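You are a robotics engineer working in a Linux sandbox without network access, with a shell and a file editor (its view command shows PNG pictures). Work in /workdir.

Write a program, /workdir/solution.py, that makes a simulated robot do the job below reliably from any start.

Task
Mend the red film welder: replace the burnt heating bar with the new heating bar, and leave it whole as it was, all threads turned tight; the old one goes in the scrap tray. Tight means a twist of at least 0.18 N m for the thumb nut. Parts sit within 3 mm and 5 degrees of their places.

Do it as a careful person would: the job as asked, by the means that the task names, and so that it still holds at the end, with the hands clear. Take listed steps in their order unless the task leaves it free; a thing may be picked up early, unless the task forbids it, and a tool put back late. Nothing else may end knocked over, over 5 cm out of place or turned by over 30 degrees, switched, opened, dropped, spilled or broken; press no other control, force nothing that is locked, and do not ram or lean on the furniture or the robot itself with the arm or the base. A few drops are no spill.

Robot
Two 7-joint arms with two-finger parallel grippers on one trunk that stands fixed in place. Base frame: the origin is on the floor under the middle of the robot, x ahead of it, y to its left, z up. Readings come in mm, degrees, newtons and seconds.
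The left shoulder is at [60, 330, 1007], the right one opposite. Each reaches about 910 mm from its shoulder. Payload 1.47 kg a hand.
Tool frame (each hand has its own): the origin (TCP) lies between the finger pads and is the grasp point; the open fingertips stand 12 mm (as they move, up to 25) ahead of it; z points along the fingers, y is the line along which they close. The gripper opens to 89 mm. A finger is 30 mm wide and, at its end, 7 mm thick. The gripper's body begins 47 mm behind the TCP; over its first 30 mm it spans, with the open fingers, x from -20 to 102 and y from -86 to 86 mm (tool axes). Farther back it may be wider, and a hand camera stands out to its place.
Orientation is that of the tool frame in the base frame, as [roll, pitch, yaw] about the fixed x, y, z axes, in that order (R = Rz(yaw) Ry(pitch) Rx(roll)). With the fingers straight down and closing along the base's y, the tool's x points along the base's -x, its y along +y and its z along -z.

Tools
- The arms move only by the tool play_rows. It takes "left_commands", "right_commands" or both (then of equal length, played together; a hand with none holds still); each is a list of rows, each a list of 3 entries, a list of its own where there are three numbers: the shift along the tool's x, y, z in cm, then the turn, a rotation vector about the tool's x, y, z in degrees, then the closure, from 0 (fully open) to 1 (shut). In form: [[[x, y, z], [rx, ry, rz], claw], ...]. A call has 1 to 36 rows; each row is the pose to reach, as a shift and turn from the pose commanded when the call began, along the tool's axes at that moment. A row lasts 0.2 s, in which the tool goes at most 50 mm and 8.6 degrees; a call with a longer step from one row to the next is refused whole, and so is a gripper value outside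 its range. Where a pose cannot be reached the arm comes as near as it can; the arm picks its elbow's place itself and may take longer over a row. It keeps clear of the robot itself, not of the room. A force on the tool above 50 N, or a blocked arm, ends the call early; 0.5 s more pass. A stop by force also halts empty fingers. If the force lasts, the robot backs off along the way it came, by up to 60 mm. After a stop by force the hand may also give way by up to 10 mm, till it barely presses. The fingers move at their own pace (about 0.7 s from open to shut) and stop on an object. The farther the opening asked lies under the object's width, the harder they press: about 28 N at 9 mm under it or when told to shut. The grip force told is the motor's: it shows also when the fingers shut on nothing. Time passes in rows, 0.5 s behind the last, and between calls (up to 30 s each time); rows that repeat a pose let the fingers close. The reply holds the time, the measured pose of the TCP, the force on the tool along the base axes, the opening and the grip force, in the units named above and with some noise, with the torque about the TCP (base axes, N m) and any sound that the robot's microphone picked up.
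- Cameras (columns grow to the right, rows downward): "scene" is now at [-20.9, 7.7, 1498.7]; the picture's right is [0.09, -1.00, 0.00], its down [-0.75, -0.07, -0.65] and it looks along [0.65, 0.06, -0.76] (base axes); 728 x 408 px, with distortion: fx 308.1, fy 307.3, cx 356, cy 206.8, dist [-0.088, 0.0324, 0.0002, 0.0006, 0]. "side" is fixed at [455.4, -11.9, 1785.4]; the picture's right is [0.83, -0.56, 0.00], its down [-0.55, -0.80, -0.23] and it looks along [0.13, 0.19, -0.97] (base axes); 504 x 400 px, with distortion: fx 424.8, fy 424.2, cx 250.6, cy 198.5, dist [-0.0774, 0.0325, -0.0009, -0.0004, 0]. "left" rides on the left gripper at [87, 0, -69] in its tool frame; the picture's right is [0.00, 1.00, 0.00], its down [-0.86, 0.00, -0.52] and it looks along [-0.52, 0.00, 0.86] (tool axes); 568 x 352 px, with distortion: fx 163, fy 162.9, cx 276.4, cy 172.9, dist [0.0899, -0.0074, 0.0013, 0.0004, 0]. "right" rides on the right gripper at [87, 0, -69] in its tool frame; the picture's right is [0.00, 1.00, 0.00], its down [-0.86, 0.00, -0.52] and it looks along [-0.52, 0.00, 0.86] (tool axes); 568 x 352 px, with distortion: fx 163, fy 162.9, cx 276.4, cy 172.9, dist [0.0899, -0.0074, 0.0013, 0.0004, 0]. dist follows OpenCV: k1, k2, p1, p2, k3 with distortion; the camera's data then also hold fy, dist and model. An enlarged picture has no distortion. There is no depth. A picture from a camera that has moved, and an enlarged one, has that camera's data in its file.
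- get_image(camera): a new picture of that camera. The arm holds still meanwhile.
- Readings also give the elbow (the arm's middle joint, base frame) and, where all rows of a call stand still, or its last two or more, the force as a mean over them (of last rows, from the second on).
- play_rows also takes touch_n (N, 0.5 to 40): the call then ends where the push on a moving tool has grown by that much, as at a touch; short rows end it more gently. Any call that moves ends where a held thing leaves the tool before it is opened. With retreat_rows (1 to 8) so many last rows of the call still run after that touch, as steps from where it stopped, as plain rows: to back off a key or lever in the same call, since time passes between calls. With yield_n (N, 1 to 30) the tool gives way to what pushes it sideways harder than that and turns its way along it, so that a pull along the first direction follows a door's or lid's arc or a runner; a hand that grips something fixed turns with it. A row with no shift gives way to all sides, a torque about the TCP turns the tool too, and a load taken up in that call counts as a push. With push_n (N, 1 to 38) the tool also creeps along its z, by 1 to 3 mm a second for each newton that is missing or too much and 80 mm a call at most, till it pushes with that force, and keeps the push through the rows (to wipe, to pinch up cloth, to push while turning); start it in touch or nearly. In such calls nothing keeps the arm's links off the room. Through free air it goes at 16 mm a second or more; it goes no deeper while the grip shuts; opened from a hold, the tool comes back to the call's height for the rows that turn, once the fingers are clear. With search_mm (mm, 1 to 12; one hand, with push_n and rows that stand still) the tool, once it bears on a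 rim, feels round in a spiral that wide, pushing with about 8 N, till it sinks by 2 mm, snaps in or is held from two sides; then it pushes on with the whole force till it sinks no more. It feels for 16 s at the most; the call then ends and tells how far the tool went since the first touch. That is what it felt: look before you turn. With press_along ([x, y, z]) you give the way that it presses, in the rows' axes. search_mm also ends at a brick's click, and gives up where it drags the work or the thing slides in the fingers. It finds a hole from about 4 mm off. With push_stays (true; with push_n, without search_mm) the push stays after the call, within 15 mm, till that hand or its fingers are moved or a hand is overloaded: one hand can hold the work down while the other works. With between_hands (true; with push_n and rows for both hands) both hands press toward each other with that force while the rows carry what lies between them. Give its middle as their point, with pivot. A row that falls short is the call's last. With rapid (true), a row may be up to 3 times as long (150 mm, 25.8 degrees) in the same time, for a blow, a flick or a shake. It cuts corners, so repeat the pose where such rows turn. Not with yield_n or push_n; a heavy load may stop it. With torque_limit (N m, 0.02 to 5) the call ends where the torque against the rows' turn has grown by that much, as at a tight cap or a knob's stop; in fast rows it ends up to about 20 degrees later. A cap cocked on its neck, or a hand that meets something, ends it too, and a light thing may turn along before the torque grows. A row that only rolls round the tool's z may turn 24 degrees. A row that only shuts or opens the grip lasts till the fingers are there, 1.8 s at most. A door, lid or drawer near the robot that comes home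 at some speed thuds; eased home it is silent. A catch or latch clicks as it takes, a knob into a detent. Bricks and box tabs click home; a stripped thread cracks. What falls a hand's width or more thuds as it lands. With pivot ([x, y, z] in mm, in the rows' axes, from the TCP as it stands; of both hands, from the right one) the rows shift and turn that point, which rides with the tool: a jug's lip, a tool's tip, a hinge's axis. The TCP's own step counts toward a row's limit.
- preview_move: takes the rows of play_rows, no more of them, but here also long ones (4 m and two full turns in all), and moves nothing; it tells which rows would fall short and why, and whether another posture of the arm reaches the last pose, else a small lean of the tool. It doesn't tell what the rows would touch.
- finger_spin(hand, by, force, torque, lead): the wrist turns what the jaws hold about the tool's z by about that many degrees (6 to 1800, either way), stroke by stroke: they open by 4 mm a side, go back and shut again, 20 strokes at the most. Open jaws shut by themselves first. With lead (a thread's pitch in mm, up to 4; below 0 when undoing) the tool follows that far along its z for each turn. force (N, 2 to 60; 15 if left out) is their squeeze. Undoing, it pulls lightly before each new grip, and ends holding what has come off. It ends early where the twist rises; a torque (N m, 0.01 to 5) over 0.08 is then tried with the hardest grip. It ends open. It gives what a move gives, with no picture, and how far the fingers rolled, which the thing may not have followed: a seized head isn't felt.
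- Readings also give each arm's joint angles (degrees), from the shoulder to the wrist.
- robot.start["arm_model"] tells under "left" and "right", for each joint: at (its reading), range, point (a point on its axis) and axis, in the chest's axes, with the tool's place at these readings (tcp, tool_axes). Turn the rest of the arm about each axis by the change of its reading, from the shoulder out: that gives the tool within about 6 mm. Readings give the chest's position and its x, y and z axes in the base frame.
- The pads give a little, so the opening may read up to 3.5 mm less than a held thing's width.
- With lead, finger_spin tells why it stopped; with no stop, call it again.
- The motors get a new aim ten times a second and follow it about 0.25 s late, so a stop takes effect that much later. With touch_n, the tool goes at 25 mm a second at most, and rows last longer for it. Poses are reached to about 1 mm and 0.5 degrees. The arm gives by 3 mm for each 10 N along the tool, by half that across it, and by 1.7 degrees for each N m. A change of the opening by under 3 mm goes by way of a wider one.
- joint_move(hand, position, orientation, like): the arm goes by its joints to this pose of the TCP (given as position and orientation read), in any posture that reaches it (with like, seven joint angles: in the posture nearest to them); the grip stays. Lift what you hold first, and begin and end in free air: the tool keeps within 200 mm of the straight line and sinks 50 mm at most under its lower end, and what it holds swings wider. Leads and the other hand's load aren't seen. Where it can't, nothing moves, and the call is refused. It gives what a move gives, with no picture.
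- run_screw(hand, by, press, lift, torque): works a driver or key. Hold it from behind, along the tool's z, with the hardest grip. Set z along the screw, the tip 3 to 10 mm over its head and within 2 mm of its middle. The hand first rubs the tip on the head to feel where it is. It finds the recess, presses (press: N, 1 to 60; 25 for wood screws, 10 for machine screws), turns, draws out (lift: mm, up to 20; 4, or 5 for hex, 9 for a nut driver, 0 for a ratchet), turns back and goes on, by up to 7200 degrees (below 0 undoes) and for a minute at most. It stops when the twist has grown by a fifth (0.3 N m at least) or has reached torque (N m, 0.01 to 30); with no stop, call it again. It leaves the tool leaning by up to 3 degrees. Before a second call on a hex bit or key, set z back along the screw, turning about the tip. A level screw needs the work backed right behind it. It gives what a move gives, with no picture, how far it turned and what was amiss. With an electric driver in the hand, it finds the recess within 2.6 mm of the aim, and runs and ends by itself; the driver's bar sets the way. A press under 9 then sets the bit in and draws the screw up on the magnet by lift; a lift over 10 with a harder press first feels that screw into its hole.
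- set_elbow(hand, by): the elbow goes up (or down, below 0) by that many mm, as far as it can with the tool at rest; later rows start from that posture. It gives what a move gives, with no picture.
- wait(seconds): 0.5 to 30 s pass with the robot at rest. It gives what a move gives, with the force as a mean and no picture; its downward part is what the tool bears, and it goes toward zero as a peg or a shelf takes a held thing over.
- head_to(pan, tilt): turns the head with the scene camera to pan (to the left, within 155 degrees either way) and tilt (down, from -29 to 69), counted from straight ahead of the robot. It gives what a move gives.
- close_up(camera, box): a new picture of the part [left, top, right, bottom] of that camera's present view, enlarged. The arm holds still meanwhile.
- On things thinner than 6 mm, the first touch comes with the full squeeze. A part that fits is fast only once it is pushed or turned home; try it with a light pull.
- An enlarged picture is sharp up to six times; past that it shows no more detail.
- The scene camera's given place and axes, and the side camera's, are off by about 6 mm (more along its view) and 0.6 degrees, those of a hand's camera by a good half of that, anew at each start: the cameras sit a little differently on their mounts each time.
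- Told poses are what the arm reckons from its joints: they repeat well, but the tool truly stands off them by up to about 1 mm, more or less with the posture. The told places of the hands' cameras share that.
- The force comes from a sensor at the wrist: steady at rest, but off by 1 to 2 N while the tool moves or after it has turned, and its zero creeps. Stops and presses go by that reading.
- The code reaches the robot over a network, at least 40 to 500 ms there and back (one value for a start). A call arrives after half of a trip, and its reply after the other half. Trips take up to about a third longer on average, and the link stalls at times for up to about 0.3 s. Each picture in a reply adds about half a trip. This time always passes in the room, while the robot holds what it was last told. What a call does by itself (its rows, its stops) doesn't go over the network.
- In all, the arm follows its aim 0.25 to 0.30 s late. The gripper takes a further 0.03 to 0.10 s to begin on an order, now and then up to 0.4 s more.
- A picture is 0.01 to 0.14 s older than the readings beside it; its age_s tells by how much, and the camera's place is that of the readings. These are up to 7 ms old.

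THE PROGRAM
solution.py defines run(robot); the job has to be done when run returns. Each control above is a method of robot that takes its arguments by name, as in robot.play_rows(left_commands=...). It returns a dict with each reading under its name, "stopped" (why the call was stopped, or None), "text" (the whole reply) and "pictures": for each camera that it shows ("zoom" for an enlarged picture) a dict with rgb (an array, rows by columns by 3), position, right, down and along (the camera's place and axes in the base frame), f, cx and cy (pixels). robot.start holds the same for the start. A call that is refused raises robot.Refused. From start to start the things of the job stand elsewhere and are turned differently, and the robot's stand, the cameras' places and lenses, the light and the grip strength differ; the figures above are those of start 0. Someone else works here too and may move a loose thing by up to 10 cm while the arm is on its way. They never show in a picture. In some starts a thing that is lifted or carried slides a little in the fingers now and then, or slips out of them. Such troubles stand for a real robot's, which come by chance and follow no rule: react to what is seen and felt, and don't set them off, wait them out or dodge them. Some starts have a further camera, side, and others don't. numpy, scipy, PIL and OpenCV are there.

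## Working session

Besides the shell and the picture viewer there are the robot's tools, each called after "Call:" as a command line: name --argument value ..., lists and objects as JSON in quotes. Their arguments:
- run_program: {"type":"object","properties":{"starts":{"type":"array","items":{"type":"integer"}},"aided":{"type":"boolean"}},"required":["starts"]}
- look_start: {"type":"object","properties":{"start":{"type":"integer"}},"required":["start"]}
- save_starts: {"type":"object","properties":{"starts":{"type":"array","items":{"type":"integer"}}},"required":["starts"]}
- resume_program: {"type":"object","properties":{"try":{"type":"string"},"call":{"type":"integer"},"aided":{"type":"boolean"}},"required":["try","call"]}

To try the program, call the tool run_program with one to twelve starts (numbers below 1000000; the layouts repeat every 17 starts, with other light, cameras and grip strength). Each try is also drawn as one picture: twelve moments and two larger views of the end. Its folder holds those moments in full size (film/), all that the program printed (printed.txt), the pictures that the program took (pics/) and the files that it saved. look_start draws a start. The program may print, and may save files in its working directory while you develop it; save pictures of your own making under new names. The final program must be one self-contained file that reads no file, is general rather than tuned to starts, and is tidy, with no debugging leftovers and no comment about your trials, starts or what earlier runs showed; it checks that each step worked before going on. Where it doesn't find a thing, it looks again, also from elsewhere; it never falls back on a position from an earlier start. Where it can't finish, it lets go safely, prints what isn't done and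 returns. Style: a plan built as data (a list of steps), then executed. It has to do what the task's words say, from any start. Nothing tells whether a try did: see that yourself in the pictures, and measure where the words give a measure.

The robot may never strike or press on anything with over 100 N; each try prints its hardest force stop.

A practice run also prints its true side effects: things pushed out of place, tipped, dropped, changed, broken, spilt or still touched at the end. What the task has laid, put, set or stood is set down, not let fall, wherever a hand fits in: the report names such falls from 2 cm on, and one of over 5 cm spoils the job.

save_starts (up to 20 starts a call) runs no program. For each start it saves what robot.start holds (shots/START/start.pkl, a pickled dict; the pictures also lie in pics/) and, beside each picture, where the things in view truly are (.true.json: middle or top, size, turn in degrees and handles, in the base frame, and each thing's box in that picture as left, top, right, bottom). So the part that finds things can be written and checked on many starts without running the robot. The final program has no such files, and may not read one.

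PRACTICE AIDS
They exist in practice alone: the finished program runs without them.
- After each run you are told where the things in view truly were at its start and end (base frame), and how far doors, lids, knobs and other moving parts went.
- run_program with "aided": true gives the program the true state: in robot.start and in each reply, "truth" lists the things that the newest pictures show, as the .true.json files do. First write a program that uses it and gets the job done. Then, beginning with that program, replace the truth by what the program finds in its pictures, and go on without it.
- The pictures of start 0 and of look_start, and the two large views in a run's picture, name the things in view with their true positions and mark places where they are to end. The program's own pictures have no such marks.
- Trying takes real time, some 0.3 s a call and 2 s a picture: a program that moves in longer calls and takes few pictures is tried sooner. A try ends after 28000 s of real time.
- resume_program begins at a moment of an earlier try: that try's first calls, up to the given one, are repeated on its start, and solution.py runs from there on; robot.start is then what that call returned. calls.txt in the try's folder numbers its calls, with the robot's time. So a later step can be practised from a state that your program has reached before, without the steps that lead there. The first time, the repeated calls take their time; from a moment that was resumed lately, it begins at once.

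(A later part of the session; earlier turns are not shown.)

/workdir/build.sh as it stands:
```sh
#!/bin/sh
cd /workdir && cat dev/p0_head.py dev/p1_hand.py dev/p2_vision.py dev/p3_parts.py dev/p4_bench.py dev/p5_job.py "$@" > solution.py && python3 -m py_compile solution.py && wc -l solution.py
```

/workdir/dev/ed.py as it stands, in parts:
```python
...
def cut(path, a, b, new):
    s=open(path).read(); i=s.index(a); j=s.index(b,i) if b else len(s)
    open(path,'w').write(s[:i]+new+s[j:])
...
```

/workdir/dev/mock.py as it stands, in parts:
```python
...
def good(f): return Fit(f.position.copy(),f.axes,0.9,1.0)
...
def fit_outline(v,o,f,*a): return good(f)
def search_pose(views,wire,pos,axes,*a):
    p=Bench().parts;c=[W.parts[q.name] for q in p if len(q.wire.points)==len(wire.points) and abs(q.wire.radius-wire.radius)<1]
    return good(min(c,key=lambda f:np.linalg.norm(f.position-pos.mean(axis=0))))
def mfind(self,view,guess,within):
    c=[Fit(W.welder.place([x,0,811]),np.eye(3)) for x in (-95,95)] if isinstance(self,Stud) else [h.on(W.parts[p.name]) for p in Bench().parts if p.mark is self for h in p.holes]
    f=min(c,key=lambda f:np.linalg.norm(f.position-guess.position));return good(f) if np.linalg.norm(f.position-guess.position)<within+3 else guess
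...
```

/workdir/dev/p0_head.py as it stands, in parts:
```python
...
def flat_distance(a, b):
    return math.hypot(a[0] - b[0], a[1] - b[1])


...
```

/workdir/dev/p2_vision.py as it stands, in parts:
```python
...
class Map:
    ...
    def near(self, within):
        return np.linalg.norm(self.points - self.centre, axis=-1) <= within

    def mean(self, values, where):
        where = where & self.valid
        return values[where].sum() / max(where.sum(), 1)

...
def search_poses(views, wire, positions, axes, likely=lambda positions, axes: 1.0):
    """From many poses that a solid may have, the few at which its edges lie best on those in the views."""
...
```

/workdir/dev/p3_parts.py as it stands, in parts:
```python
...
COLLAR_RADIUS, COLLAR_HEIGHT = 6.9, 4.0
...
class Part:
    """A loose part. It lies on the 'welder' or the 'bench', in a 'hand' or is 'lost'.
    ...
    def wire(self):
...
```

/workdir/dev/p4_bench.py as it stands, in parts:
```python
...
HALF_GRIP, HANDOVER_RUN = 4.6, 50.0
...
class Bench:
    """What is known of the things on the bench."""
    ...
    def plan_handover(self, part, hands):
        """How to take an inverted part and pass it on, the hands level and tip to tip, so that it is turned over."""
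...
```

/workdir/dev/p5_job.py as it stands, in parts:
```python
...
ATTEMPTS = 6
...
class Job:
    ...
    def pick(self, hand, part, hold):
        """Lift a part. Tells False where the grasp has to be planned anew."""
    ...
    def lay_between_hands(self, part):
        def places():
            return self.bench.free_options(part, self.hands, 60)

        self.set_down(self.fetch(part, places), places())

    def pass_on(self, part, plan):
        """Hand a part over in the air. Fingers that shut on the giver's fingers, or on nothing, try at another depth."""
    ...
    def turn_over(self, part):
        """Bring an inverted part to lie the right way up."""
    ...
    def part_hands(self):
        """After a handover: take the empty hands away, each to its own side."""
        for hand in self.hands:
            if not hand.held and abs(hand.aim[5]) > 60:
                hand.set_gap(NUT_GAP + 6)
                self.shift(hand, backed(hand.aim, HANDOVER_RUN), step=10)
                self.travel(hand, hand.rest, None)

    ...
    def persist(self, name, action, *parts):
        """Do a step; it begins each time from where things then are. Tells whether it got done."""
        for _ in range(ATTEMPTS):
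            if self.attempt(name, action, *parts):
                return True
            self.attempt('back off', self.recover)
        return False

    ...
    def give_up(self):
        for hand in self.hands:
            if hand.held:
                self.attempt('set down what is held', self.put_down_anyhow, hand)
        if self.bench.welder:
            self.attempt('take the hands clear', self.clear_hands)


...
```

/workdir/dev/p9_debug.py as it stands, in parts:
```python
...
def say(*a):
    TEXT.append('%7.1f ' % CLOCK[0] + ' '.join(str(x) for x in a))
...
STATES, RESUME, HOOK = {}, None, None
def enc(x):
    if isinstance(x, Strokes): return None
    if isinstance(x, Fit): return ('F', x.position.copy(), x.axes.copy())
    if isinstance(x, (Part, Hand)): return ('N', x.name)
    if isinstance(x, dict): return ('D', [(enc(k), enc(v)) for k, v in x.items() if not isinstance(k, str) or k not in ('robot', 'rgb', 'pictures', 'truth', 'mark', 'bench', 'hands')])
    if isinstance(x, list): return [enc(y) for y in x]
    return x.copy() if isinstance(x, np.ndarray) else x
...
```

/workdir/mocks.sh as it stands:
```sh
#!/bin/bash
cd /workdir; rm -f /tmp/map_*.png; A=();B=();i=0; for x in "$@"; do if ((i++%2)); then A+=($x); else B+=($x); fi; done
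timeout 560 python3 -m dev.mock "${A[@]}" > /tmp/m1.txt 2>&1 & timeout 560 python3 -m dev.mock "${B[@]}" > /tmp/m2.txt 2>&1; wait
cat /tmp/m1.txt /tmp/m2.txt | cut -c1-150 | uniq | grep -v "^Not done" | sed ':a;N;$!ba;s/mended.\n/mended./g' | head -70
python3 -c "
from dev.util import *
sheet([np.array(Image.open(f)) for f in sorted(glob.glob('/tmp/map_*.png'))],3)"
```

```bash
cd /workdir && cat dev/p2_vision.py
```

```text
# ---------------------------------------------------------------- pictures

def tip_depth(gap):
    """How far the fingertips stand ahead of the TCP: they swing on links of 54 mm."""
    return TIP - 54 + math.sqrt(54 ** 2 - (gap / 2 - 9) ** 2)


def hand_hulls(gap):
    """Corner points (tool frame) of the convex pieces of the hand that its own camera sees."""
    tip, y = tip_depth(gap), gap / 2
    pieces = [[(x, s * 55, z) for x in (-22, 22) for s in (-1, 1) for z in (-45, -70)]]
    for s in (-1, 1):
        pieces.append([(x, s * (y + out), tip + z) for x in (-16, 16) for out, z in ((0, 0.5), (8, 0.5), (9, -20), (0, -42))])
        pieces.append([(x, s * (y + out), tip + z) for x in (-14, 14) for out, z in ((4, -16), (16, -16), (28, -36), (4, -45))])
        pieces.append([(x, s * out, z) for x in (-14, 14)
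                       for out, z in ((y + 6, tip - 40), (y + 28, tip - 34), (y + 46, -56), (30, -70), (12, -50))])
    return [np.array(piece, float) for piece in pieces]


class View:
    """A picture with its camera's geometry, corrected by a fix (mm and degrees, in the camera's axes)."""

    def __init__(self, picture, fix=np.zeros(6)):
        self.picture, self.rgb = picture, picture['rgb']
        self.focal = np.array([picture['f'], picture.get('fy', picture['f'])])
        self.middle = np.array([picture['cx'], picture['cy']])
        self.distortion = np.array(picture.get('dist', np.zeros(5)), float)
        self.told_position = np.array(picture['position'], float)
        self.told_axes = np.column_stack([picture['right'], picture['down'], picture['along']])
        self.position, self.axes = self.corrected(fix)
        self.free = np.ones(self.rgb.shape[:2], np.uint8)
        self._tones = None

    def hide(self, corners):
        """Leave out what lies behind a convex thing."""
        local = (corners - self.position) @ self.axes
        pixels = self.pixels(local[:, :2] / np.maximum(local[:, 2:], 5))
        cv2.fillConvexPoly(self.free, cv2.convexHull(np.clip(pixels, -2e4, 2e4).astype(np.int32)), 0)

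    def keep(self, corners):
        """Leave out all but a convex thing."""
        free, self.free = self.free, np.ones_like(self.free)
        self.hide(corners)
        self.free = free * (1 - self.free)

    def box_round(self, points):
        """The part of the picture that holds the points, for a close-up."""
        size = np.array(self.rgb.shape[1::-1])
        pixels = np.clip(self.project(points), 0, size)
        low, high = pixels.min(axis=0), pixels.max(axis=0)
        half = size / 2 * np.clip(((high - low + 4) / size).max(), 1 / 6, 1)
        middle = np.clip((low + high) / 2, half, size - half)
        return [int(value) for value in np.round([*(middle - half), *(middle + half)])]

    def corrected(self, fix):
        return (self.told_position + self.told_axes @ fix[:3],
                self.told_axes @ Rotation.from_rotvec(fix[3:], degrees=True).as_matrix())

    @property
    def tones(self):
        """The picture on a scale on which an edge counts about alike in light and in shade."""
        if self._tones is None:
            self._tones = np.log(cv2.GaussianBlur(self.rgb.astype(np.float32), (0, 0), 0.8) + 40)
        return self._tones

    def pixels(self, slopes):
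        x, y = slopes[..., 0], slopes[..., 1]
        k1, k2, p1, p2, k3 = self.distortion
        r2 = np.minimum(x * x + y * y, 6.0)
        radial = 1 + r2 * (k1 + r2 * (k2 + r2 * k3))
        bent = np.stack([x * radial + 2 * p1 * x * y + p2 * (r2 + 2 * x * x),
                         y * radial + p1 * (r2 + 2 * y * y) + 2 * p2 * x * y], axis=-1)
        return bent * self.focal + self.middle

    def project(self, points, fix=None):
        position, axes = (self.position, self.axes) if fix is None else self.corrected(fix)
        local = (points - position) @ axes
        return np.where(local[..., 2:] > 5, self.pixels(local[..., :2] / np.maximum(local[..., 2:], 5)), -1e4)

    def sample(self, image, pixels):
        pixels = np.asarray(pixels, np.float32)
        grid = pixels if pixels.ndim == 3 else pixels[None]
        values = cv2.remap(image, grid[..., 0], grid[..., 1], cv2.INTER_LINEAR)
        return values if pixels.ndim == 3 else values[0]

    def shows(self, pixels):
        return self.sample(self.free * np.uint8(255), pixels) == 255

    def scale_at(self, point):
        """Pixels for each mm, square to the line of sight."""
        return self.focal[0] / max(20.0, (point - self.position) @ self.axes[:, 2])


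class Map:
    """A view redrawn as seen from straight above a level plane (or square to any plane)."""

    def __init__(self, view, centre, half_size, grain, axes=np.eye(3)):
        self.centre, self.grain, self.axes = centre, grain, axes
        count = np.ceil(np.broadcast_to(half_size, 2) / grain).astype(int)
        self.origin = centre - axes[:, :2] @ (count * grain)
        cells = np.stack(np.meshgrid(np.arange(2 * count[0] + 1), np.arange(2 * count[1] + 1)), axis=-1)
        self.points = self.place(cells)
        pixels = view.project(self.points)
        blur = 0.4 * grain * view.scale_at(centre)
        self.tones = view.sample(cv2.GaussianBlur(view.tones, (0, 0), blur) if blur > 0.6 else view.tones, pixels)
        self.rgb = np.exp(self.tones) - 40
        self.valid = ndimage.binary_erosion(view.shows(pixels), iterations=2, border_value=1)

    def place(self, cells):
        return self.origin + (np.asarray(cells) * self.grain) @ self.axes[:, :2].T

    def near(self, within):
        return np.linalg.norm(self.points - self.centre, axis=-1) <= within

    def mean(self, values, where):
        where = where & self.valid
        return values[where].sum() / max(where.sum(), 1)

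    def standing_out(self, colour, size):
        """How much more of a colour (a mix of the tones) each cell has than is usual within so many mm."""
        tone = self.tones @ np.array(colour, np.float32)
        tone = np.where(self.valid, tone - np.median(tone[self.valid]), 0)
        usual = cv2.medianBlur(np.clip(128 + 100 * tone, 0, 255).astype(np.uint8), int(size / self.grain) | 1)
        return tone - (usual - 128.0) / 100


BINS = 12


def edge_maps(tones, valid, full):
    """For each of BINS directions: how surely an edge square to it runs through each cell (0 to 1)."""
    dx, dy = (cv2.Sobel(tones, cv2.CV_32F, *order, scale=1 / 8) for order in ((1, 0), (0, 1)))
    xx, yy, xy = (dx * dx).sum(-1), (dy * dy).sum(-1), (dx * dy).sum(-1)
    direction = 0.5 * np.arctan2(2 * xy, xx - yy)
    power = np.hypot(xx - yy, 2 * xy)
    strength = power / (power + full ** 2) * valid
    return [(strength * np.cos(direction - math.pi * k / BINS) ** 8).astype(np.float32) for k in range(BINS)]


@dataclass
class Outline:
    """Points on a thing's edges in its own frame, with the edges' directions and weights."""
    points: np.ndarray
    tangents: np.ndarray
    weights: np.ndarray

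    def __add__(self, other):
        return Outline(np.vstack([self.points, other.points]), np.vstack([self.tangents, other.tangents]),
                       np.append(self.weights, other.weights))

    @property
    def radius(self):
        return np.linalg.norm(self.points, axis=1).max()

    def on(self, frame):
        return Outline(frame.place(self.points), self.tangents @ frame.axes.T, self.weights)

    def only(self, chosen):
        return Outline(self.points[chosen], self.tangents[chosen], self.weights[chosen])

    def shown(self, eye):
        """Which points are not hidden from the eye by the thing itself."""
        return np.ones(len(self.points), bool)

    def flattened(self, eye):
        """As it looks from the eye, drawn on its plane z = 0."""
        here, ahead = (eye + (points - eye) * eye[2] / (eye[2] - points[:, 2:])
                       for points in (self.points, self.points + self.tangents))
        return Outline(here, ahead - here, self.weights)


def ring(radius, count, weight=1.0):
    angles = np.arange(count) * 360 / count
    return Outline(np.array([radius * unit(a) for a in angles]),
                   np.array([unit(a + 90) for a in angles]), np.full(count, weight))


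def polyline(corners, spacing, weight=1.0):
    corners = np.array([(x, y, 0.0) for x, y in corners])
    points, tangents = [], []
    for a, b in zip(corners, corners[1:]):
        length = np.linalg.norm(b - a)
        count = max(2, round(length / spacing))
        points += [a + (b - a) * (k + 1) / (count + 1) for k in range(count)]
        tangents += [(b - a) / length] * count
    return Outline(np.array(points), np.array(tangents), np.full(len(points), weight))


def rectangle(length, width, spacing, weight=1.0):
    return polyline(np.array([(1, 1), (-1, 1), (-1, -1), (1, -1), (1, 1)]) * [length / 2, width / 2], spacing, weight)


@dataclass
class Wire(Outline):
    """All the edges of a solid, each with the outward normals of the two faces that meet there."""
    faces: np.ndarray

    @property
    def levers(self):
        """The shifts and turns that each move its edges by about a mm."""
        return np.append(np.ones(3), [57.3 / np.linalg.norm(np.cross(self.points, axis), axis=1).max() for axis in np.eye(3)])

    def shown(self, eye):
        facing = np.einsum('...j,mkj->...mk', eye, self.faces) > np.einsum('mj,mkj->mk', self.points, self.faces)
        blunt = np.abs(np.sum(self.faces[:, 0] * self.faces[:, 1], axis=1) - 0.75) < 0.2
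        return facing.any(axis=-1) & ~(blunt & facing.all(axis=-1))


def prism(corners, height, on_top, below):
    """An upright prism, with further edges that show from above and from below. Its frame lies in the top face."""
    corners = np.array([(x, y, 0.0) for x, y in corners])
    sides = np.roll(corners, -1, axis=0) - corners
    normals = np.cross(sides, UP) / np.linalg.norm(sides, axis=1, keepdims=True)
    pieces = [(on_top, UP, UP), (below, -UP, -UP)]
    for corner, side, normal, before in zip(corners, sides, normals, np.roll(normals, 1, axis=0)):
        count = round(1.2 * np.linalg.norm(side) ** 0.5)
        shares = 0.5 - 0.5 * np.cos((np.arange(count) + 1) * math.pi / (count + 1))
        edge = Outline(corner + np.outer(shares, side), np.tile(side / np.linalg.norm(side), (count, 1)), np.ones(count))
        upright = Outline(corner - np.outer([0.3, 0.7], UP * height), np.array([UP, UP]), np.full(2, 0.5))
        pieces += [(edge, UP, normal), (edge.on(level((0, 0), 0, -height)), -UP, normal), (upright, before, normal)]
    whole = sum((piece for piece, _, _ in pieces[1:]), on_top)
    faces = [(first, second) for piece, first, second in pieces for _ in piece.points]
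    return Wire(whole.points, whole.tangents, whole.weights, np.array(faces))


def match_outline(chart, outline, angles, within, spread, full, count, apart):
    """The best places of a flat outline within so many mm of a map's middle."""
    pad = int(outline.radius / chart.grain) + 2
    edges = [np.pad(cv2.GaussianBlur(edge, (0, 0), spread), pad) for edge in edge_maps(chart.tones, chart.valid, full)]
    rows, columns = chart.valid.shape
    best, best_angle = np.zeros((rows, columns), np.float32), np.zeros((rows, columns), np.float32)
    for angle in angles:
        turn = yaw_matrix(angle)
        offsets = np.round(outline.points @ turn.T / chart.grain).astype(int) + pad
        bins = [round((bearing(t) + 90) * BINS / 180) % BINS for t in outline.tangents @ turn.T]
        total = np.zeros((rows, columns), np.float32)
        for (x, y, _), k, weight in zip(offsets, bins, outline.weights / outline.weights.sum()):
            total += np.float32(weight) * edges[k][y:y + rows, x:x + columns]
        best_angle[total > best] = angle
        best = np.maximum(best, total)
    best *= chart.near(within)
    found = []
    for _ in range(count):
        row, column = np.unravel_index(best.argmax(), best.shape)
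        found.append(Fit(chart.place([column, row]), chart.axes @ yaw_matrix(best_angle[row, column]), best[row, column]))
        cv2.circle(best, (int(column), int(row)), int(apart / chart.grain), 0, -1)
    return found


def find_edges(view, outline, fit, reach):
    """For each visible point of the outline, the strongest edge within reach (mm) across it."""
    points = fit.place(outline.points)
    pixels = view.project(points)
    along = view.project(points + 0.2 * outline.tangents @ fit.axes.T) - pixels
    along /= np.maximum(np.linalg.norm(along, axis=1, keepdims=True), 1e-9)
    across = along[:, ::-1] * [1, -1]
    scales = np.array([view.scale_at(point) for point in points])
    steps = np.linspace(-1, 1, 41)[None] * np.maximum(reach * scales, 1.8)[:, None]
    line = pixels[:, None] + steps[..., None] * across[:, None]
    rise = 0.0
    for aside in (-1.5, 0.0, 1.5):
        shifted = line + aside * along[:, None]
        rise = rise + (view.sample(view.tones, shifted + 0.7 * across[:, None])
                       - view.sample(view.tones, shifted - 0.7 * across[:, None])) / 3
    strength = np.linalg.norm(rise, axis=-1)
    liked = strength * np.exp(-0.8 * np.linspace(-1, 1, 41) ** 2)
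    peaks = (strength[:, 1:-1] >= strength[:, :-2]) & (strength[:, 1:-1] >= strength[:, 2:])
    best = np.argmax(liked[:, 1:-1] * peaks, axis=1) + 1
    index = np.arange(len(points))
    inside = (view.shows(line[:, 0]) | view.shows(line[:, -1])) & outline.shown(fit.local(view.position))
    inside &= view.shows(pixels) & (pixels.min(axis=1) > 4) & ((view.rgb.shape[1::-1] - pixels).min(axis=1) > 5)
    power = strength[index, best] * peaks[index, best - 1]
    return line[index, best], across, scales, inside * power ** 2 / (power ** 2 + 0.04 ** 2), inside


def fit_outline(views, outline, fit, freedom, reaches=(1.5, 0.8, 0.5)):
    """Move an outline onto the edges in the views.

    freedom: how far it may be expected to be off, along (mm) and about (degrees) its own axes.
    """
    freedom, change = np.maximum(freedom, 1e-3), np.zeros(6)

    def misses(by):
        points = fit.moved(by).place(outline.points)
        return np.concatenate([((view.project(points) - edge[0]) * edge[1]).sum(axis=1) / edge[2]
                               for view, edge in zip(views, edges)])

    for reach in reaches:
        edges = [find_edges(view, outline, fit.moved(change), reach) for view in views]
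        sure = np.concatenate([edge[3] for edge in edges])
        weights = np.tile(outline.weights, len(views))
        noise = np.concatenate([np.maximum(0.3 * reach, 0.35 / edge[2]) for edge in edges])
        miss = misses(change)
        slopes = np.column_stack([(misses(change + 0.01 * e) - miss) / 0.01 for e in np.eye(6)])
        step = np.zeros(6)
        for _ in range(8):
            trust = sure * weights / noise ** 2 / (1 + ((miss + slopes @ step) / noise) ** 2) ** 2
            step = -np.linalg.solve(slopes.T @ (slopes * trust[:, None]) + np.diag(freedom ** -2.0),
                                    slopes.T @ (trust * miss) + change / freedom ** 2)
        change = change + step
    result = fit.moved(change)
    inside = np.concatenate([edge[4] for edge in edges])
    agree = sure * (np.abs(misses(change)) < 1.5 * noise)
    result.support = float((agree * weights).sum() / max((inside * weights).sum(), 1e-6))
    result.seen = float(outline.weights @ np.any([edge[4] for edge in edges], axis=0) / outline.weights.sum())
    return result


class EdgeField:
    """How near the places of a view are to edges of each direction, blurred by so many mm at some spot."""
    UNSEEN = 0.3

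    def __init__(self, view, spot, blur):
        self.view, self.shrink = view, min(1.0, 2.5 / blur / view.scale_at(spot))
        tones, free = (cv2.resize(image, None, fx=self.shrink, fy=self.shrink, interpolation=cv2.INTER_AREA)
                       for image in (view.tones, view.free))
        reach = blur * self.shrink * view.scale_at(spot)
        disc = cv2.getStructuringElement(cv2.MORPH_ELLIPSE, (int(reach) | 1,) * 2)
        maps = [cv2.GaussianBlur(cv2.dilate(edge, disc), (0, 0), 0.6 * reach) for edge in edge_maps(tones, free, 0.03)]
        self.maps = np.pad(np.where(free, maps, self.UNSEEN), ((0, 0), (1, 1), (1, 1)), constant_values=self.UNSEEN)

    def agreement(self, wire, positions, axes):
        """For each of many poses: how well the edges that show lie on those of the view."""
        shown = wire.shown(np.einsum('nj,nji->ni', self.view.position - positions, axes))
        pose, point = np.nonzero(shown)
        points = positions[pose] + np.einsum('nij,nj->ni', axes[pose], wire.points[point])
        pixels = self.view.project(points)
        along = self.view.project(points + np.einsum('nij,nj->ni', axes[pose], wire.tangents[point])) - pixels
        bins = np.round(np.arctan2(along[:, 0], -along[:, 1]) * BINS / math.pi).astype(int) % BINS
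        cells = np.clip((pixels + 0.5) * self.shrink + 1, 0, np.array(self.maps.shape[:0:-1]) - 1).astype(int)
        return np.bincount(pose, self.maps[bins, cells[:, 1], cells[:, 0]], len(positions)) / shown.sum(axis=1)


def stirred(positions, axes, steps):
    """Many poses, each shifted along and turned about its own axes."""
    return (positions + np.einsum('...ij,...j->...i', axes, steps[:, :3]),
            axes @ Rotation.from_rotvec(steps[:, 3:], degrees=True).as_matrix())


def polish(views, wire, fit):
    """Fit a solid closely to its edges. For the support, each view may be a little off by itself."""
    fit = fit_outline(views, wire, fit, 2 * wire.levers, (1.0, 0.7, 0.5))
    singles = [fit_outline([view], wire, fit, 0.4 * wire.levers, (0.8, 0.7)) for view in views]
    fit.support = float(np.average([single.support for single in singles], weights=[single.seen + 1e-6 for single in singles]))
    return fit


def search_poses(views, wire, positions, axes, likely=lambda positions, axes: 1.0):
    """From many poses that a solid may have, the few at which its edges lie best on those in the views."""
    random, spot, tries = np.random.default_rng(0), positions.mean(axis=0), 50

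    def merits(positions, axes):
        return sum(field.agreement(wire, positions, axes) for field in fields) * likely(positions, axes)

    for blur, keep in ((3.0, 60), (1.5, 20), (0.8, 6)):
        fields = [EdgeField(view, spot, blur) for view in views]
        best = np.argsort(-merits(positions, axes))[:keep]
        positions, axes = positions[best], axes[best]
        for _ in range(3):
            sizes = np.outer(np.tile(np.linspace(0, 1.5 * blur, tries), keep), wire.levers)
            steps = random.normal(size=sizes.shape) * sizes * (random.random(sizes.shape) < 0.6)
            positions, axes = stirred(positions.repeat(tries, axis=0), axes.repeat(tries, axis=0), steps)
            best = merits(positions, axes).reshape(keep, tries).argmax(axis=1) + tries * np.arange(keep)
            positions, axes = positions[best], axes[best]
    return [Fit(*pose) for pose in zip(positions, axes)]


def best_of(fits):
    return max(fits, key=lambda fit: fit.support * min(fit.seen, 0.4))


@dataclass
class Mark:
    """A small round feature with the edges near it, by which a thing is located closely."""
    outline: Outline
    radius: float
    turns: tuple = (0,)

    def edges(self, eye):
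        """The edges that show from the eye."""
        return self.outline

    def find(self, view, guess, within):
        grain, eye = max(0.3, within / 50, 0.8 / view.scale_at(guess.position)), guess.local(view.position)
        edges = self.edges(eye)
        flat = edges.flattened(eye)
        chart = Map(view, guess.position, within + flat.radius + 2, grain, guess.axes)
        fits = [fit_outline([view], edges, place.moved([0, 0, 0, 0, 0, turn]), np.array([4, 4, 3, 0, 0, 10]))
                for place in match_outline(chart, flat, (0,), within, 1.3, 0.03, 4, 2) + [guess] for turn in self.turns]
        return max(fits, key=lambda fit: fit.support * min(fit.seen, 0.7))

    def rim(self, place, more=0.0):
        return np.array([place + (self.radius + more) * unit(angle) for angle in range(0, 360, 60)])


@dataclass
class Stud(Mark):
    """The top of a bare stud. The outline is that of the ground it stands in, which may be firm or loose."""
    thread: float = 0.0
    firm: bool = True
    covers: tuple = ()

    def edges(self, eye, ground=True):
        toward, slope = unit(bearing(eye)), math.hypot(*eye[:2]) / eye[2]
        aside, rim = np.cross(UP, toward), ring(self.radius, 24)
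        sides = np.array([side * self.radius * aside - UP * depth for side in (-1, 1)
                          for depth in np.linspace(2, self.thread, min(8, int(self.thread * slope)))]).reshape(-1, 3)
        edges = (ring(self.radius - 1, 20) + rim.on(level((0, 0), 0, -1.2)).only(rim.points @ toward < 0.1 + 3 * (slope < 0.5))
                 + ring(self.radius, 24, 2.0).on(level((0, 0), 0, -self.thread)).only(rim.points @ toward > 0)
                 + Outline(sides, np.tile(UP, (len(sides), 1)), np.ones(len(sides))))
        if not ground:
            return edges
        points = self.outline.points
        rays = points + np.linspace(0.005, 0.3, 60)[:, None, None] * (eye - points)
        stud = (np.linalg.norm(rays[..., :2], axis=-1) < self.radius + 0.5) & (rays[..., 2] < 0)
        return edges + self.outline.only(~np.any([stud] + [box.distance(rays) < 0.8 for box in self.covers], axis=(0, 1)))

    def find(self, view, guess, within):
        rough = super().find(view, guess, within)
        edges = self.edges(guess.local(view.position), self.firm)
        fit = fit_outline([view], edges, rough, np.array([0.6, 0.6, 0.6 * self.firm, 0, 0, self.firm]), (0.8, 0.5, 0.4))
        return Fit(fit.position, fit.axes, rough.support, rough.seen)


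def ray_miss(view, point, sighted, fix=None):
    """How far (mm, right and down in the picture) a point lies beside the line of sight to another."""
    return (view.project(point, fix) - view.project(sighted)) / view.scale_at(sighted)


def fit_sightings(sightings, guess, freedom):
    """Move a frame so that its points lie where they were seen; sightings are (point, view, place found)."""
    def misses(by):
        return np.concatenate([ray_miss(view, guess.moved(by).place(point), place) for point, view, place in sightings])

    scale = np.maximum(freedom, 1e-3)
    best = optimize.least_squares(lambda x: np.append(misses(x * scale) / 0.2, x), np.zeros(6)).x * scale
    return guess.moved(best), np.abs(misses(best)).max()


def solve_camera(sightings, guess):
    """A camera's correction and a thing's frame that agree with the sightings, and how far each then misses."""
    scale = np.array([3, 3, 3, 0.4, 0.4, 0.4, 30, 30, 0.7, 10])

    def misses(x):
        frame = guess.moved([*x[6:9], 0, 0, x[9]])
        return np.array([ray_miss(view, frame.place(point), place, x[:6]) for point, view, place in sightings])

    x = optimize.least_squares(lambda x: np.append(misses(x * scale) / 0.15, x), np.zeros(10)).x
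    x = optimize.least_squares(lambda x: np.append(np.arcsinh(misses(x * scale) / 0.15), x), x).x * scale
    return x[:6], guess.moved([*x[6:8], 0, 0, 0, x[9]]), np.linalg.norm(misses(x), axis=1)


def tints(rgb):
    """How much redder than green, and greener than blue, colours are; alike in light and shade."""
    tones = np.log(np.maximum(rgb, 0) + 8.0)
    return tones[..., 0] - tones[..., 1], tones[..., 1] - tones[..., 2]


def ramp(values, low, high):
    return np.clip((values - low) / (high - low), 0, 1)


def redness(rgb):
    red, yellow = tints(rgb)
    return ramp(red, 0.42, 0.7) * ramp(red - yellow, -0.25, 0.05)


def yellowness(rgb):
    red, yellow = tints(rgb)
    return ramp(yellow - red, 0.55, 0.95)


def warmth(rgb):
    return ramp(tints(rgb)[0], -0.15, 0.2)


def brassiness(rgb):
    red, yellow = tints(rgb)
    return ramp(yellow, 0.65, 0.95) * ramp(yellow - red, 0.2, 0.5)


def greyness(rgb):
    return 1 - ramp(np.hypot(*tints(rgb)), 0.2, 0.42)


def shade_at(views, shades, points):
    """For rows of points: the mean of the views' shades there, counting what is hidden as a half."""
    pixels = [view.project(points) for view in views]
    return np.mean([np.where(view.shows(at), view.sample(shade, at), 0.5) for view, shade, at in zip(views, shades, pixels)],
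                   axis=(0, 2))


def match_patch(chart, shade, size, angles, margin, within, pair=0.0):
    """Where a rectangle (or a pair side by side) on a map has most of a shade and its margin least."""
    layers = np.dstack([shade * chart.valid, chart.valid]).astype(np.float32)
    middle = (np.array(shade.shape[::-1]) - 1) / 2
    near = chart.near(within)
    inner, outer = (tuple(2 * round(side / chart.grain / 2) + 1 for side in np.add(size, more)) for more in (0, 2 * margin))
    best = Fit(chart.centre, np.eye(3))
    for angle in angles:
        turn = cv2.getRotationMatrix2D(tuple(middle), float(angle), 1.0)
        turned = cv2.warpAffine(layers, turn, shade.shape[::-1])
        inside, whole = (cv2.boxFilter(turned, -1, box, normalize=False, borderType=cv2.BORDER_CONSTANT)
                         for box in (inner, outer))
        around, area = whole - inside, np.prod(inner)
        score = (inside[..., 0] / (0.7 * inside[..., 1] + 0.3 * area)
                 - around[..., 0] / (0.7 * around[..., 1] + 0.3 * (np.prod(outer) - area)))
        score = near * np.minimum(*(np.roll(score, side * round(pair / 2 / chart.grain), axis=0) for side in (-1, 1)))
        row, column = np.unravel_index(score.argmax(), score.shape)
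        if score[row, column] > best.support:
            place = chart.place(cv2.invertAffineTransform(turn) @ [column, row, 1])
            best = Fit(place, yaw_matrix(angle), float(score[row, column]))
    return best


def fit_shape(view, shade, shape, start):
    """Slide and turn a shape on its plane until it has the shade. Its boxes, drawn in order, come with weights."""
    gain = ((2 * shade - 1) * view.free).astype(np.float32)

    def drawn(by):
        fit, image = Fit(start.position + [by[0], by[1], 0], yaw_matrix(start.yaw + by[2])), np.zeros_like(view.free)
        for box, weight in shape:
            pixels = view.project(box.on(fit).corners())
            if np.abs(pixels).max() < 5000:
                cv2.fillConvexPoly(image, cv2.convexHull(np.round(pixels * 16).astype(np.int32)), 255 * weight, cv2.LINE_AA, 4)
        return fit, image

    change = np.zeros(3)
    for size in (1.0, 1.0, 0.3):
        simplex = change + size * np.vstack([np.zeros(3), np.diag([20.0, 20.0, 5.0])])
        change = optimize.minimize(lambda by: -float(np.vdot(drawn(by)[1], gain)), change, method='Nelder-Mead',
                                   options=dict(initial_simplex=simplex, xatol=0.3, fatol=np.inf, maxfev=150)).x
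    fit, image = drawn(change)
    visible = image * view.free / 255
    fit.support = float((visible * shade).sum() / (visible.sum() + 30))
    fit.seen = float(view.shows(view.project(np.vstack([box.on(fit).corners(0.7) for box, weight in shape if weight == 1]))).mean())
    return fit
```

```bash
cd /workdir && cat dev/p9_debug.py dev/h_drops.py resume.sh tr.sh drops.sh slips.sh
```

```text
# ================================================================ development aids
import pickle, time, traceback, sys
LOG, TEXT, CLOCK = [], [], [0.0]
np.set_printoptions(precision=2, suppress=True, linewidth=200)
def say(*a):
    TEXT.append('%7.1f ' % CLOCK[0] + ' '.join(str(x) for x in a))
def brief(x):
    if isinstance(x, Fit): return 'Fit(%s y%.1f t%.1f s%.2f/%.2f)' % (x.position, x.yaw, x.tilt, x.support, x.seen)
    if isinstance(x, Carry): return 'Carry(%.0f %s hold %s to %s %s)' % (x.cost, brief(x.hand), brief(x.hold), brief(x.target), 'RELAY' * x.relay)
    if isinstance(x, Handover): return 'Handover(%.0f %s %s)' % (x.cost, brief(x.giver), x.pose)
    if isinstance(x, Strokes): return '[%s, %d, %.0f, %.0f]' % (x.hand.name, x.lean, x.low, x.high)
    if isinstance(x, list) and x and isinstance(x[0], tuple) and len(x) > 5: return 'options'
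    if isinstance(x, (Part, Hand)): return x.name
    if isinstance(x, (tuple, list)): return '[' + ', '.join(brief(y) for y in x[:5]) + ']'
    if isinstance(x, (float, np.floating)): return '%.2f' % x
    if isinstance(x, np.ndarray) and x.size > 8: return '...'
    if isinstance(x, (View, Mark, Outline, Box)) or callable(x): return '.'
    return str(x)
def packed(v):
    p = {k: x for k, x in v.picture.items() if k != 'rgb'}
    return dict(p=p, png=cv2.imencode('.png', v.rgb)[1], free=cv2.imencode('.png', v.free)[1], position=v.position, axes=v.axes, hand=getattr(v, 'dbg', None))
def plain(x):
    if isinstance(x, Fit): return ('fit', x.position, x.axes, x.support, x.seen)
    if isinstance(x, View): return packed(x)
    if isinstance(x, Mark): return [k for k, v in globals().items() if v is x][0]
    if isinstance(x, (Part, Hand)): return x.name
    if isinstance(x, (list, tuple)): return [plain(y) for y in x]
    return None if callable(x) or isinstance(x, (Job, Bench, Strokes)) else x
DEPTH = [0]
def traced(f, name, keep=False, enter=False):
    def g(*a, **k):
        args = [x for x in a if not isinstance(x, (Job, Bench))]
        if enter: say('  ' * DEPTH[0] + '>', name, brief(args))
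        DEPTH[0] += 1; t0 = time.process_time()
        try:
            r = f(*a, **k)
        except Trouble as e:
            say('  ' * (DEPTH[0] - 1) + '!', name, e); raise
        finally:
            DEPTH[0] -= 1
        dt = time.process_time() - t0
        if keep: LOG.append((name, CLOCK[0], plain(args), plain(r)))
        if not enter or r is not None: say('  ' * DEPTH[0] + ('#%d' % (len(LOG) - 1) if keep else '<'), name, '' if enter else brief(args), '->', brief(r), 'cpu %.1f' % dt if dt > 1 else '')
        return r
    return g
_look = Hand.look
def look(self, *a, **k):
    v = _look(self, *a, **k); v.dbg = (self.name, self.pose.copy(), self.gap, self.camera_fix.copy(), plain(self.held), plain(self.hold)); return v
Hand.look = look
_mark_find = Mark.find
Stud.find = traced(Stud.find, 'find', True)
_traced_find = traced(_mark_find, 'find', True)
Mark.find = lambda self, *a: (_mark_find if isinstance(self, Stud) else _traced_find)(self, *a)
for n in ('find_welder', 'find_tray', 'find_board', 'find_rails', 'search_part'):
    globals()[n] = traced(globals()[n], n, True)
_solve = solve_camera
def solve_camera(s, g):
    r = _solve(s, g); say('      camera', r[0], brief(r[1]), r[2]); return r
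_sightings = fit_sightings
def fit_sightings(*a):
    r = _sightings(*a); say('      sightings', brief(r)); return r
for n in ('plan_strokes', 'plan_fetch', 'plan_nudge', 'plan_handover'):
    setattr(Bench, n, traced(getattr(Bench, n), n))
for n, f in list(vars(Job).items()):
    if callable(f) and not isinstance(f, staticmethod) and n not in ('__init__', 'check_move', 'park', 'hands_for', 'attempt', 'persist', 'whereabouts', 'guesses', 'was_empty', 'scene_picture', 'seat_pose', 'shift', 'travel', 'go', 'holder', 'other', 'turning_pose', 'hole_rims', 'sight', 'leave_out_known', 'scene_close_up', 'go_to_see', 'feel', 'regrip', 'stroke', 'on_flats', 'look_from_above'):
        setattr(Job, n, traced(f, n, enter=True))
def true_of(job, part, near):
    key = 'thumb nut' if part.is_nut else part.name
    ts = [t for t in job.robot.last if t['name'] == key and 'centre' in t]
    return min(ts, key=lambda t: np.linalg.norm(np.array(t['centre']) - near)) if ts else None
def middle(part, fit): return fit.place([0, 0, -part.size[2] / 2])
_held = Job.measure_held
def measure_held(self, hand):
    before = hand.hold; _held(self, hand); d = hand.hold.within(before); part = hand.held; now = hand.hold.on(hand.frame)
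    t = true_of(self, part, middle(part, now))
    err = (middle(part, now) - t['centre']) @ now.axes if t else None
    say('HELD', part.name.split()[0], 'unseen' if hand.hold is before else '', 'change', d.position.round(1), 't%.1f' % d.tilt, 'err', t and err.round(1), 'tilt %.1f/%s' % (now.tilt, t and t['tilt']))
Job.measure_held = measure_held
_fallen = find_fallen
def find_fallen(views, part, near, solids, floors):
    t0 = time.process_time(); r = _fallen(views, part, near, solids, floors); job = JOB[0]
    S = dict(part=part.name, near=plain(near), floors=floors, solids=[(b.centre, b.axes, b.half) for b in solids], truth=true_of(job, part, near.position))
    LOG.append(('search_pose', CLOCK[0], [plain(views), S], plain(r)))
    say('        #%d search_pose' % (len(LOG) - 1), brief(r) if r else 'none s0.00/', 'cpu %.1f' % (time.process_time() - t0)); return r
_refind = Job.refind
def refind(self, part):
    try: _refind(self, part)
    finally:
        t = true_of(self, part, part.fit.position); t = t or self.robot.ever.get(part.name)
        say('FOUND', part.name, part.lies, middle(part, part.fit).round(1), 'y%.0f t%.0f' % (part.fit.yaw, part.fit.tilt), 'INV' * part.inverted, 'askew' * part.askew, 'true', t and (t['centre'], t['yaw'], t['tilt']))
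Job.refind = refind
JOB, DROP, DROPS = [None], dict(p=0.0, rows=(8, 19), most=2), {}
_lift, _play = Job.lift, Hand.play
def lift(self, hand, part, hold):
    key = (part.name, len(STATES)); rnd = DROP.setdefault('rnd', np.random.default_rng(int(self.robot.start['pictures']['scene']['rgb'].sum()) if 'scene' in self.robot.start.get('pictures', {}) else 1))
    hand.drop_in = None
    if rnd.random() < DROP['p'] and DROPS.get(key, 0) < DROP['most']: hand.drop_in = int(rnd.integers(*DROP['rows'])); hand.drop_key = key
    return _lift(self, hand, part, hold)
def play(self, poses, gaps=None, **options):
    k = getattr(self, 'drop_in', None)
    if self.held and k is not None and set(options) <= {'rapid'}:
        if k < len(poses) and poses[k][2] > 790:
            self.drop_in = None; DROPS[self.drop_key] = DROPS.get(self.drop_key, 0) + 1
            poses = (list(poses) + [poses[-1]] * 3)[:k + 3]; say('DROP', self.held.name, poses[k])
            _play(self, poses, [0.0] * k + [self.held.size[1] + 10] * 3); _play(self, [self.aim] * 2, [0.0] * 2)
            return 'left the tool (forced)'
        self.drop_in = k - len(poses) if k >= len(poses) else None
    return _play(self, poses, gaps, **options)
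Job.lift, Hand.play = lift, play
class Spy:
    def __init__(self, robot): self.r = robot; self.start = robot.start; self.Refused = robot.Refused; self.n = 0; self.truth = {}; self.last = []; self.ever = {}
    def __getattr__(self, name):
        def call(**k):
            r = getattr(self.r, name)(**k); self.n += 1
            CLOCK[0] = r.get('t', CLOCK[0])
            if name == 'play_rows':
                h = 'left' if 'left_commands' in k else 'right'; o = r[h + '_orientation']
                extra = r['text'].split('head pan')[1].split('\n', 1)[1:] if 'head pan' in r['text'] else ''
                extra = ' '.join(x for x in (extra[0].split('\n') if extra else []) if x.strip() and 'truth' not in x and not x.startswith('stopped'))[:200]
                say('  ' * DEPTH[0] + 'c%d %s n%d' % (self.n, h[0], len(k[h + '_commands'])), {a: b for a, b in k.items() if 'commands' not in a and a != 'rapid'} or '', r[h + '_position'], o, 'g%.1f/%.0f' % (r[h + '_finger_gap'], r[h + '_grip_force']),
                    'F', r.get(h + '_mean force', r[h + '_contact_force']), 'T', r[h + '_ft_torque'], 'STOP ' + r['stopped'][:70] if r['stopped'] else '', extra)
            if r.get('pictures') and 'truth' in r: self.last = r['truth']; self.ever.update({t['name']: t for t in r['truth'] if 'centre' in t})
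            for t in r.get('truth', []):
                if 'centre' in t and any(w in t['name'] for w in ('nut', 'bar', 'red film', 'tray')):
                    key = t['name'] + (str(round(t['centre'][1] / 90)) if 'nut' in t['name'] else ''); now = (t['centre'], t.get('yaw'), t.get('tilt'), t.get('now'))
                    if self.truth.get(key) != now: self.truth[key] = now; say('          truth', t['name'], *now[:3])
            return r
        return call
_route = Hand.route
def route(self, goal, *a):
    try: return _route(self, goal, *a)
    except Trouble:
        P = np.array([self.aim, goal, at_height(self.aim, max(866, self.aim[2])), at_height(goal, max(866, goal[2]))]); say('route', P.tolist(), self.spare_reach(P), self.clearance(P, a[0])); raise
Hand.route = route
STATES, RESUME, HOOK = {}, None, None
def enc(x):
    if isinstance(x, Strokes): return None
    if isinstance(x, Fit): return ('F', x.position.copy(), x.axes.copy())
    if isinstance(x, (Part, Hand)): return ('N', x.name)
    if isinstance(x, dict): return ('D', [(enc(k), enc(v)) for k, v in x.items() if not isinstance(k, str) or k not in ('robot', 'rgb', 'pictures', 'truth', 'mark', 'bench', 'hands')])
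    if isinstance(x, list): return [enc(y) for y in x]
    return x.copy() if isinstance(x, np.ndarray) else x
def dec(x, names):
    if isinstance(x, list): return [dec(y, names) for y in x]
    if isinstance(x, tuple) and x and isinstance(x[0], str):
        return Fit(x[1], x[2]) if x[0] == 'F' else names[x[1]] if x[0] == 'N' else {dec(k, names): dec(v, names) for k, v in x[1]}
    return x
_init, _plan = Job.__init__, make_plan
def init(self, robot):
    if not RESUME: return _init(self, robot)
    self.robot, self.bench, self.hands = robot, Bench(), [Hand.__new__(Hand) for _ in range(2)]
    names = {p.name: p for p in self.bench.parts}; names.update(left=self.hands[0], right=self.hands[1])
    for o, s in zip([self, self.bench] + self.hands + self.bench.parts, RESUME['objects']): vars(o).update(dec(s, names))
    for h in self.hands: h.robot = robot; h.lens['rgb'] = np.zeros((352, 568, 3), np.uint8)
    robot.n = RESUME['call']
Job.__init__ = init
def make_plan(job):
    JOB[0] = job
    def saving(i, step):
        def g(*a):
            STATES.setdefault(i, dict(step=i, call=job.robot.n, objects=[enc(vars(o)) for o in [job, job.bench] + job.hands + job.bench.parts]))
            say('STEP', i, 'call', job.robot.n)
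            return step(*a)
        return g
    if HOOK: return [('hook', HOOK, (job,))]
    return [(n, saving(i, s), a) for i, (n, s, a) in enumerate(_plan(job))][RESUME['step'] if RESUME else 0:RESUME.get('stop') if RESUME else None]
_run = run
def run(robot):
    try:
        _run(Spy(robot))
    except Exception:
        print(traceback.format_exc()[-900:]); say(traceback.format_exc())
    print('t=%.0f' % CLOCK[0])
    open('trace.txt', 'w').write('\n'.join(TEXT)); pickle.dump(LOG, open('log.pkl', 'wb')); pickle.dump(STATES, open('states.pkl', 'wb'))
DROP.update(p=0.55, rows=(8, 19), most=1)
Job.screw_on = lambda self, nut: self.fit_on_studs(nut)
#!/bin/sh
# resume.sh RUN STEP [STOP] [hook file]
cd /workdir; python3 - "$@" <<'X'
import pickle,sys,base64
s=pickle.load(open(f'runs/{sys.argv[1]}/states.pkl','rb'))[int(sys.argv[2])]
if len(sys.argv)>3: s['stop']=int(sys.argv[3])
open('/tmp/resume.py','w').write('import base64\nRESUME = pickle.loads(base64.b64decode(%r))\n'%base64.b64encode(pickle.dumps(s)))
print('call',s['call'])
X
./build.sh dev/p9_debug.py /tmp/resume.py $4
#!/bin/sh
# tr.sh RUN FROMSTEP [lines] : compact trace
awk -v s="STEP $2 " 'index($0,s){on=1} on' runs/$1/trace.txt | grep -v "${4:-truth\|< look_from\|< fetch\|> look_from}" | sed 's/  */ /g; s/ t0.0 s0.00\/0.00//g; s/Fit//g; s/\[ /[/g; s/ \]/]/g; s/stopped in row/row/; s/\[\., \., /[/; s/ T \[.*\] *$//' | cut -c1-190 | head -${3:-60}
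#!/bin/sh
# drops.sh RUNS... : each fall and what was found
cd /workdir; python3 - "$@" <<'X'
import sys,re
short=lambda s:re.sub(r'thumb nut at the hinge|outer thumb nut','nut',s).replace(' heating bar','').replace('bar cover','cover')
for run in sys.argv[1:]:
    last=None;n=0;sup=[]
    for l in open(f'runs/{run}/trace.txt'):
        if 'search_pose' in l: sup.append(re.search(r'#(\d+)',l)[1]+':'+re.search(r' s([\d.]+)/',l)[1][1:])
        if '> refind [' in l: sup=[]
        if 'DROP' in l: last=None;drop='D'+str([int(float(x)) for x in re.search(r'\[(.*)\]',l)[1].split()[:3]])
        if 'held thing' in l or 'left the tool' in l and 'STOP' in l: last=None;drop='SLIP'
        if 'FOUND' in l:
            s=re.sub(r'\s+',' ',short(l.split('FOUND')[1])).replace('.0','').strip()
            if s!=last: print(run[-7:].replace('tart',''),drop if last is None and 'drop' in dir() else '-',s,' '.join(sup[:4]),'n%d'%len(sup))
            last=s
X
#!/bin/sh
cd /workdir; for r in "$@"; do python3 - $r <<'X'
import sys,re
L=open(f'runs/{sys.argv[1]}/trace.txt').read().split('\n')
for i,l in enumerate(L):
    if 'left the tool' in l:
        j=max(k for k in range(i) if '> lift' in L[k]); name=re.search(r'lift \[\w+, ([^,]*)',L[j])[1]
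        p0=[re.search(r'(\[[^\]]*\]) \[',x)[1] for x in L[j-4:j] if re.search(r' c\d+ ',x)][-1:]
        key='nut' if 'nut' in name else name
        tr=[x.split('truth')[1] for x in L[i+1:i+12] if 'truth' in x and key in x][:2]
        print(sys.argv[1],name,'lift at',L[j].split()[0],p0,'| stop',l.split()[0],re.search(r'n\d+',l)[0],re.search(r'(\[[^\]]*\]) \[',l)[1],re.search(r'row \d+',l)[0],'|',tr)
X
done
```

```bash
cd /workdir && ./py <<'E'
from dev.ed import *
M='dev/mock.py'
cut(M,"def search_pose(views","def mfind",'''def search_poses(views,wire,pos,axes,*a):
    p=Bench().parts;c=[W.parts[q.name] for q in p if len(q.wire.points)==len(wire.points) and abs(q.wire.radius-wire.radius)<1]
    return [good(min(c,key=lambda f:np.linalg.norm(f.position-pos.mean(axis=0))))]
def polish(views,wire,fit): return good(fit)
def find_fallen(views,part,near,*a):
    f=W.parts[part.name];return good(f) if flat_distance(f.position,near.position)<45 else None
''')
E
cat dev/ed.py; export OMP_NUM_THREADS=1; time ./mocks.sh 0 2 12 5
```

```text
def sub(path, old, new, count=1):
    s=open(path).read()
    assert s.count(old)>=1, (path, old[:60])
    open(path,'w').write(s.replace(old,new,count))
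def cut(path, a, b, new):
    s=open(path).read(); i=s.index(a); j=s.index(b,i) if b else len(s)
    open(path,'w').write(s[:i]+new+s[j:])
G='dev/p0_head.py'; H='dev/p1_hand.py'; V='dev/p2_vision.py'; P='dev/p3_parts.py'; B='dev/p4_bench.py'; J='dev/p5_job.py'; D='dev/p9_debug.py'
===== 2 The welder is mended.   t=884 cpu 73 relays 0 cal 1 [('l', 0, 215), ('l', 26, 110)]
===== 5 The welder is mended.   t=713 cpu 30 relays 0 cal 2 [('l', 0, 185), ('l', 0, 270)]
===== 0 The welder is mended.   t=701 cpu 65 relays 0 cal 2 [('l', 0, 215), ('l', 0, 270)]
===== 12 The welder is mended.   t=702 cpu 37 relays 0 cal 2 [('l', 0, 215), ('r', 0, 270)]
real	1m44.461s
user	2m39.474s
sys	0m42.760s
```

```bash
cd /workdir && cat > dev/h_flip.py <<'E'
def HOOK(job):
    bench = job.bench; bar, nut = bench.new_bar, bench.outer_nut
    def step(i, f, *a):
        STATES.setdefault(i, dict(step=i, call=job.robot.n, objects=[enc(vars(o)) for o in [job, job.bench] + job.hands + job.bench.parts]))
        say('STEP', i, 'call', job.robot.n)
        global ATTEMPTS; ATTEMPTS = 2
        ok = job.persist('step %d' % i, f, *a); print('step', i, ok, 'inv', bar.inverted, nut.inverted)
        if not ok: job.give_up(); raise SystemError('stop')
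    def fake_bar():
        bar.inverted = True; job.turn_over(bar)
    def fake_nut():
        hold = Part.hold
        def swapped(self, turn, along, lean, depth=None):
            return hold(self, turn, along, lean, depth and COLLAR_HEIGHT + 2 * HALF_GRIP - depth)
        for _ in range(4):
            Part.hold = swapped
            plan = bench.plan_handover(nut, job.hands)
            Part.hold = hold
            if not plan.giver: job.lay_between_hands(nut)
            elif job.pick(plan.giver, nut, plan.give):
                try: job.pass_on(nut, plan)
                finally: job.part_hands()
                nut.inverted = True
                return job.lay_between_hands(nut)
    steps = [(job.survey,), (job.prepare,), (fake_bar,), (job.refind, bar), (job.turn_over, bar), (job.lay_aside, nut), (fake_nut,), (job.refind, nut), (job.screw_on, nut), (job.clear_hands,)]
    for i, s in list(enumerate(steps))[RESUME['step'] if RESUME else 0:RESUME.get('stop') if RESUME else None]: step(i, *s)
E
./build.sh dev/p9_debug.py dev/h_flip.py
(export OMP_NUM_THREADS=1; nice python3 -m dev.mock 1 3 4 6 7 8 9 10 11 13 14 15 16 > /tmp/m3.txt 2>&1 &)
```

```text
2520 solution.py
```

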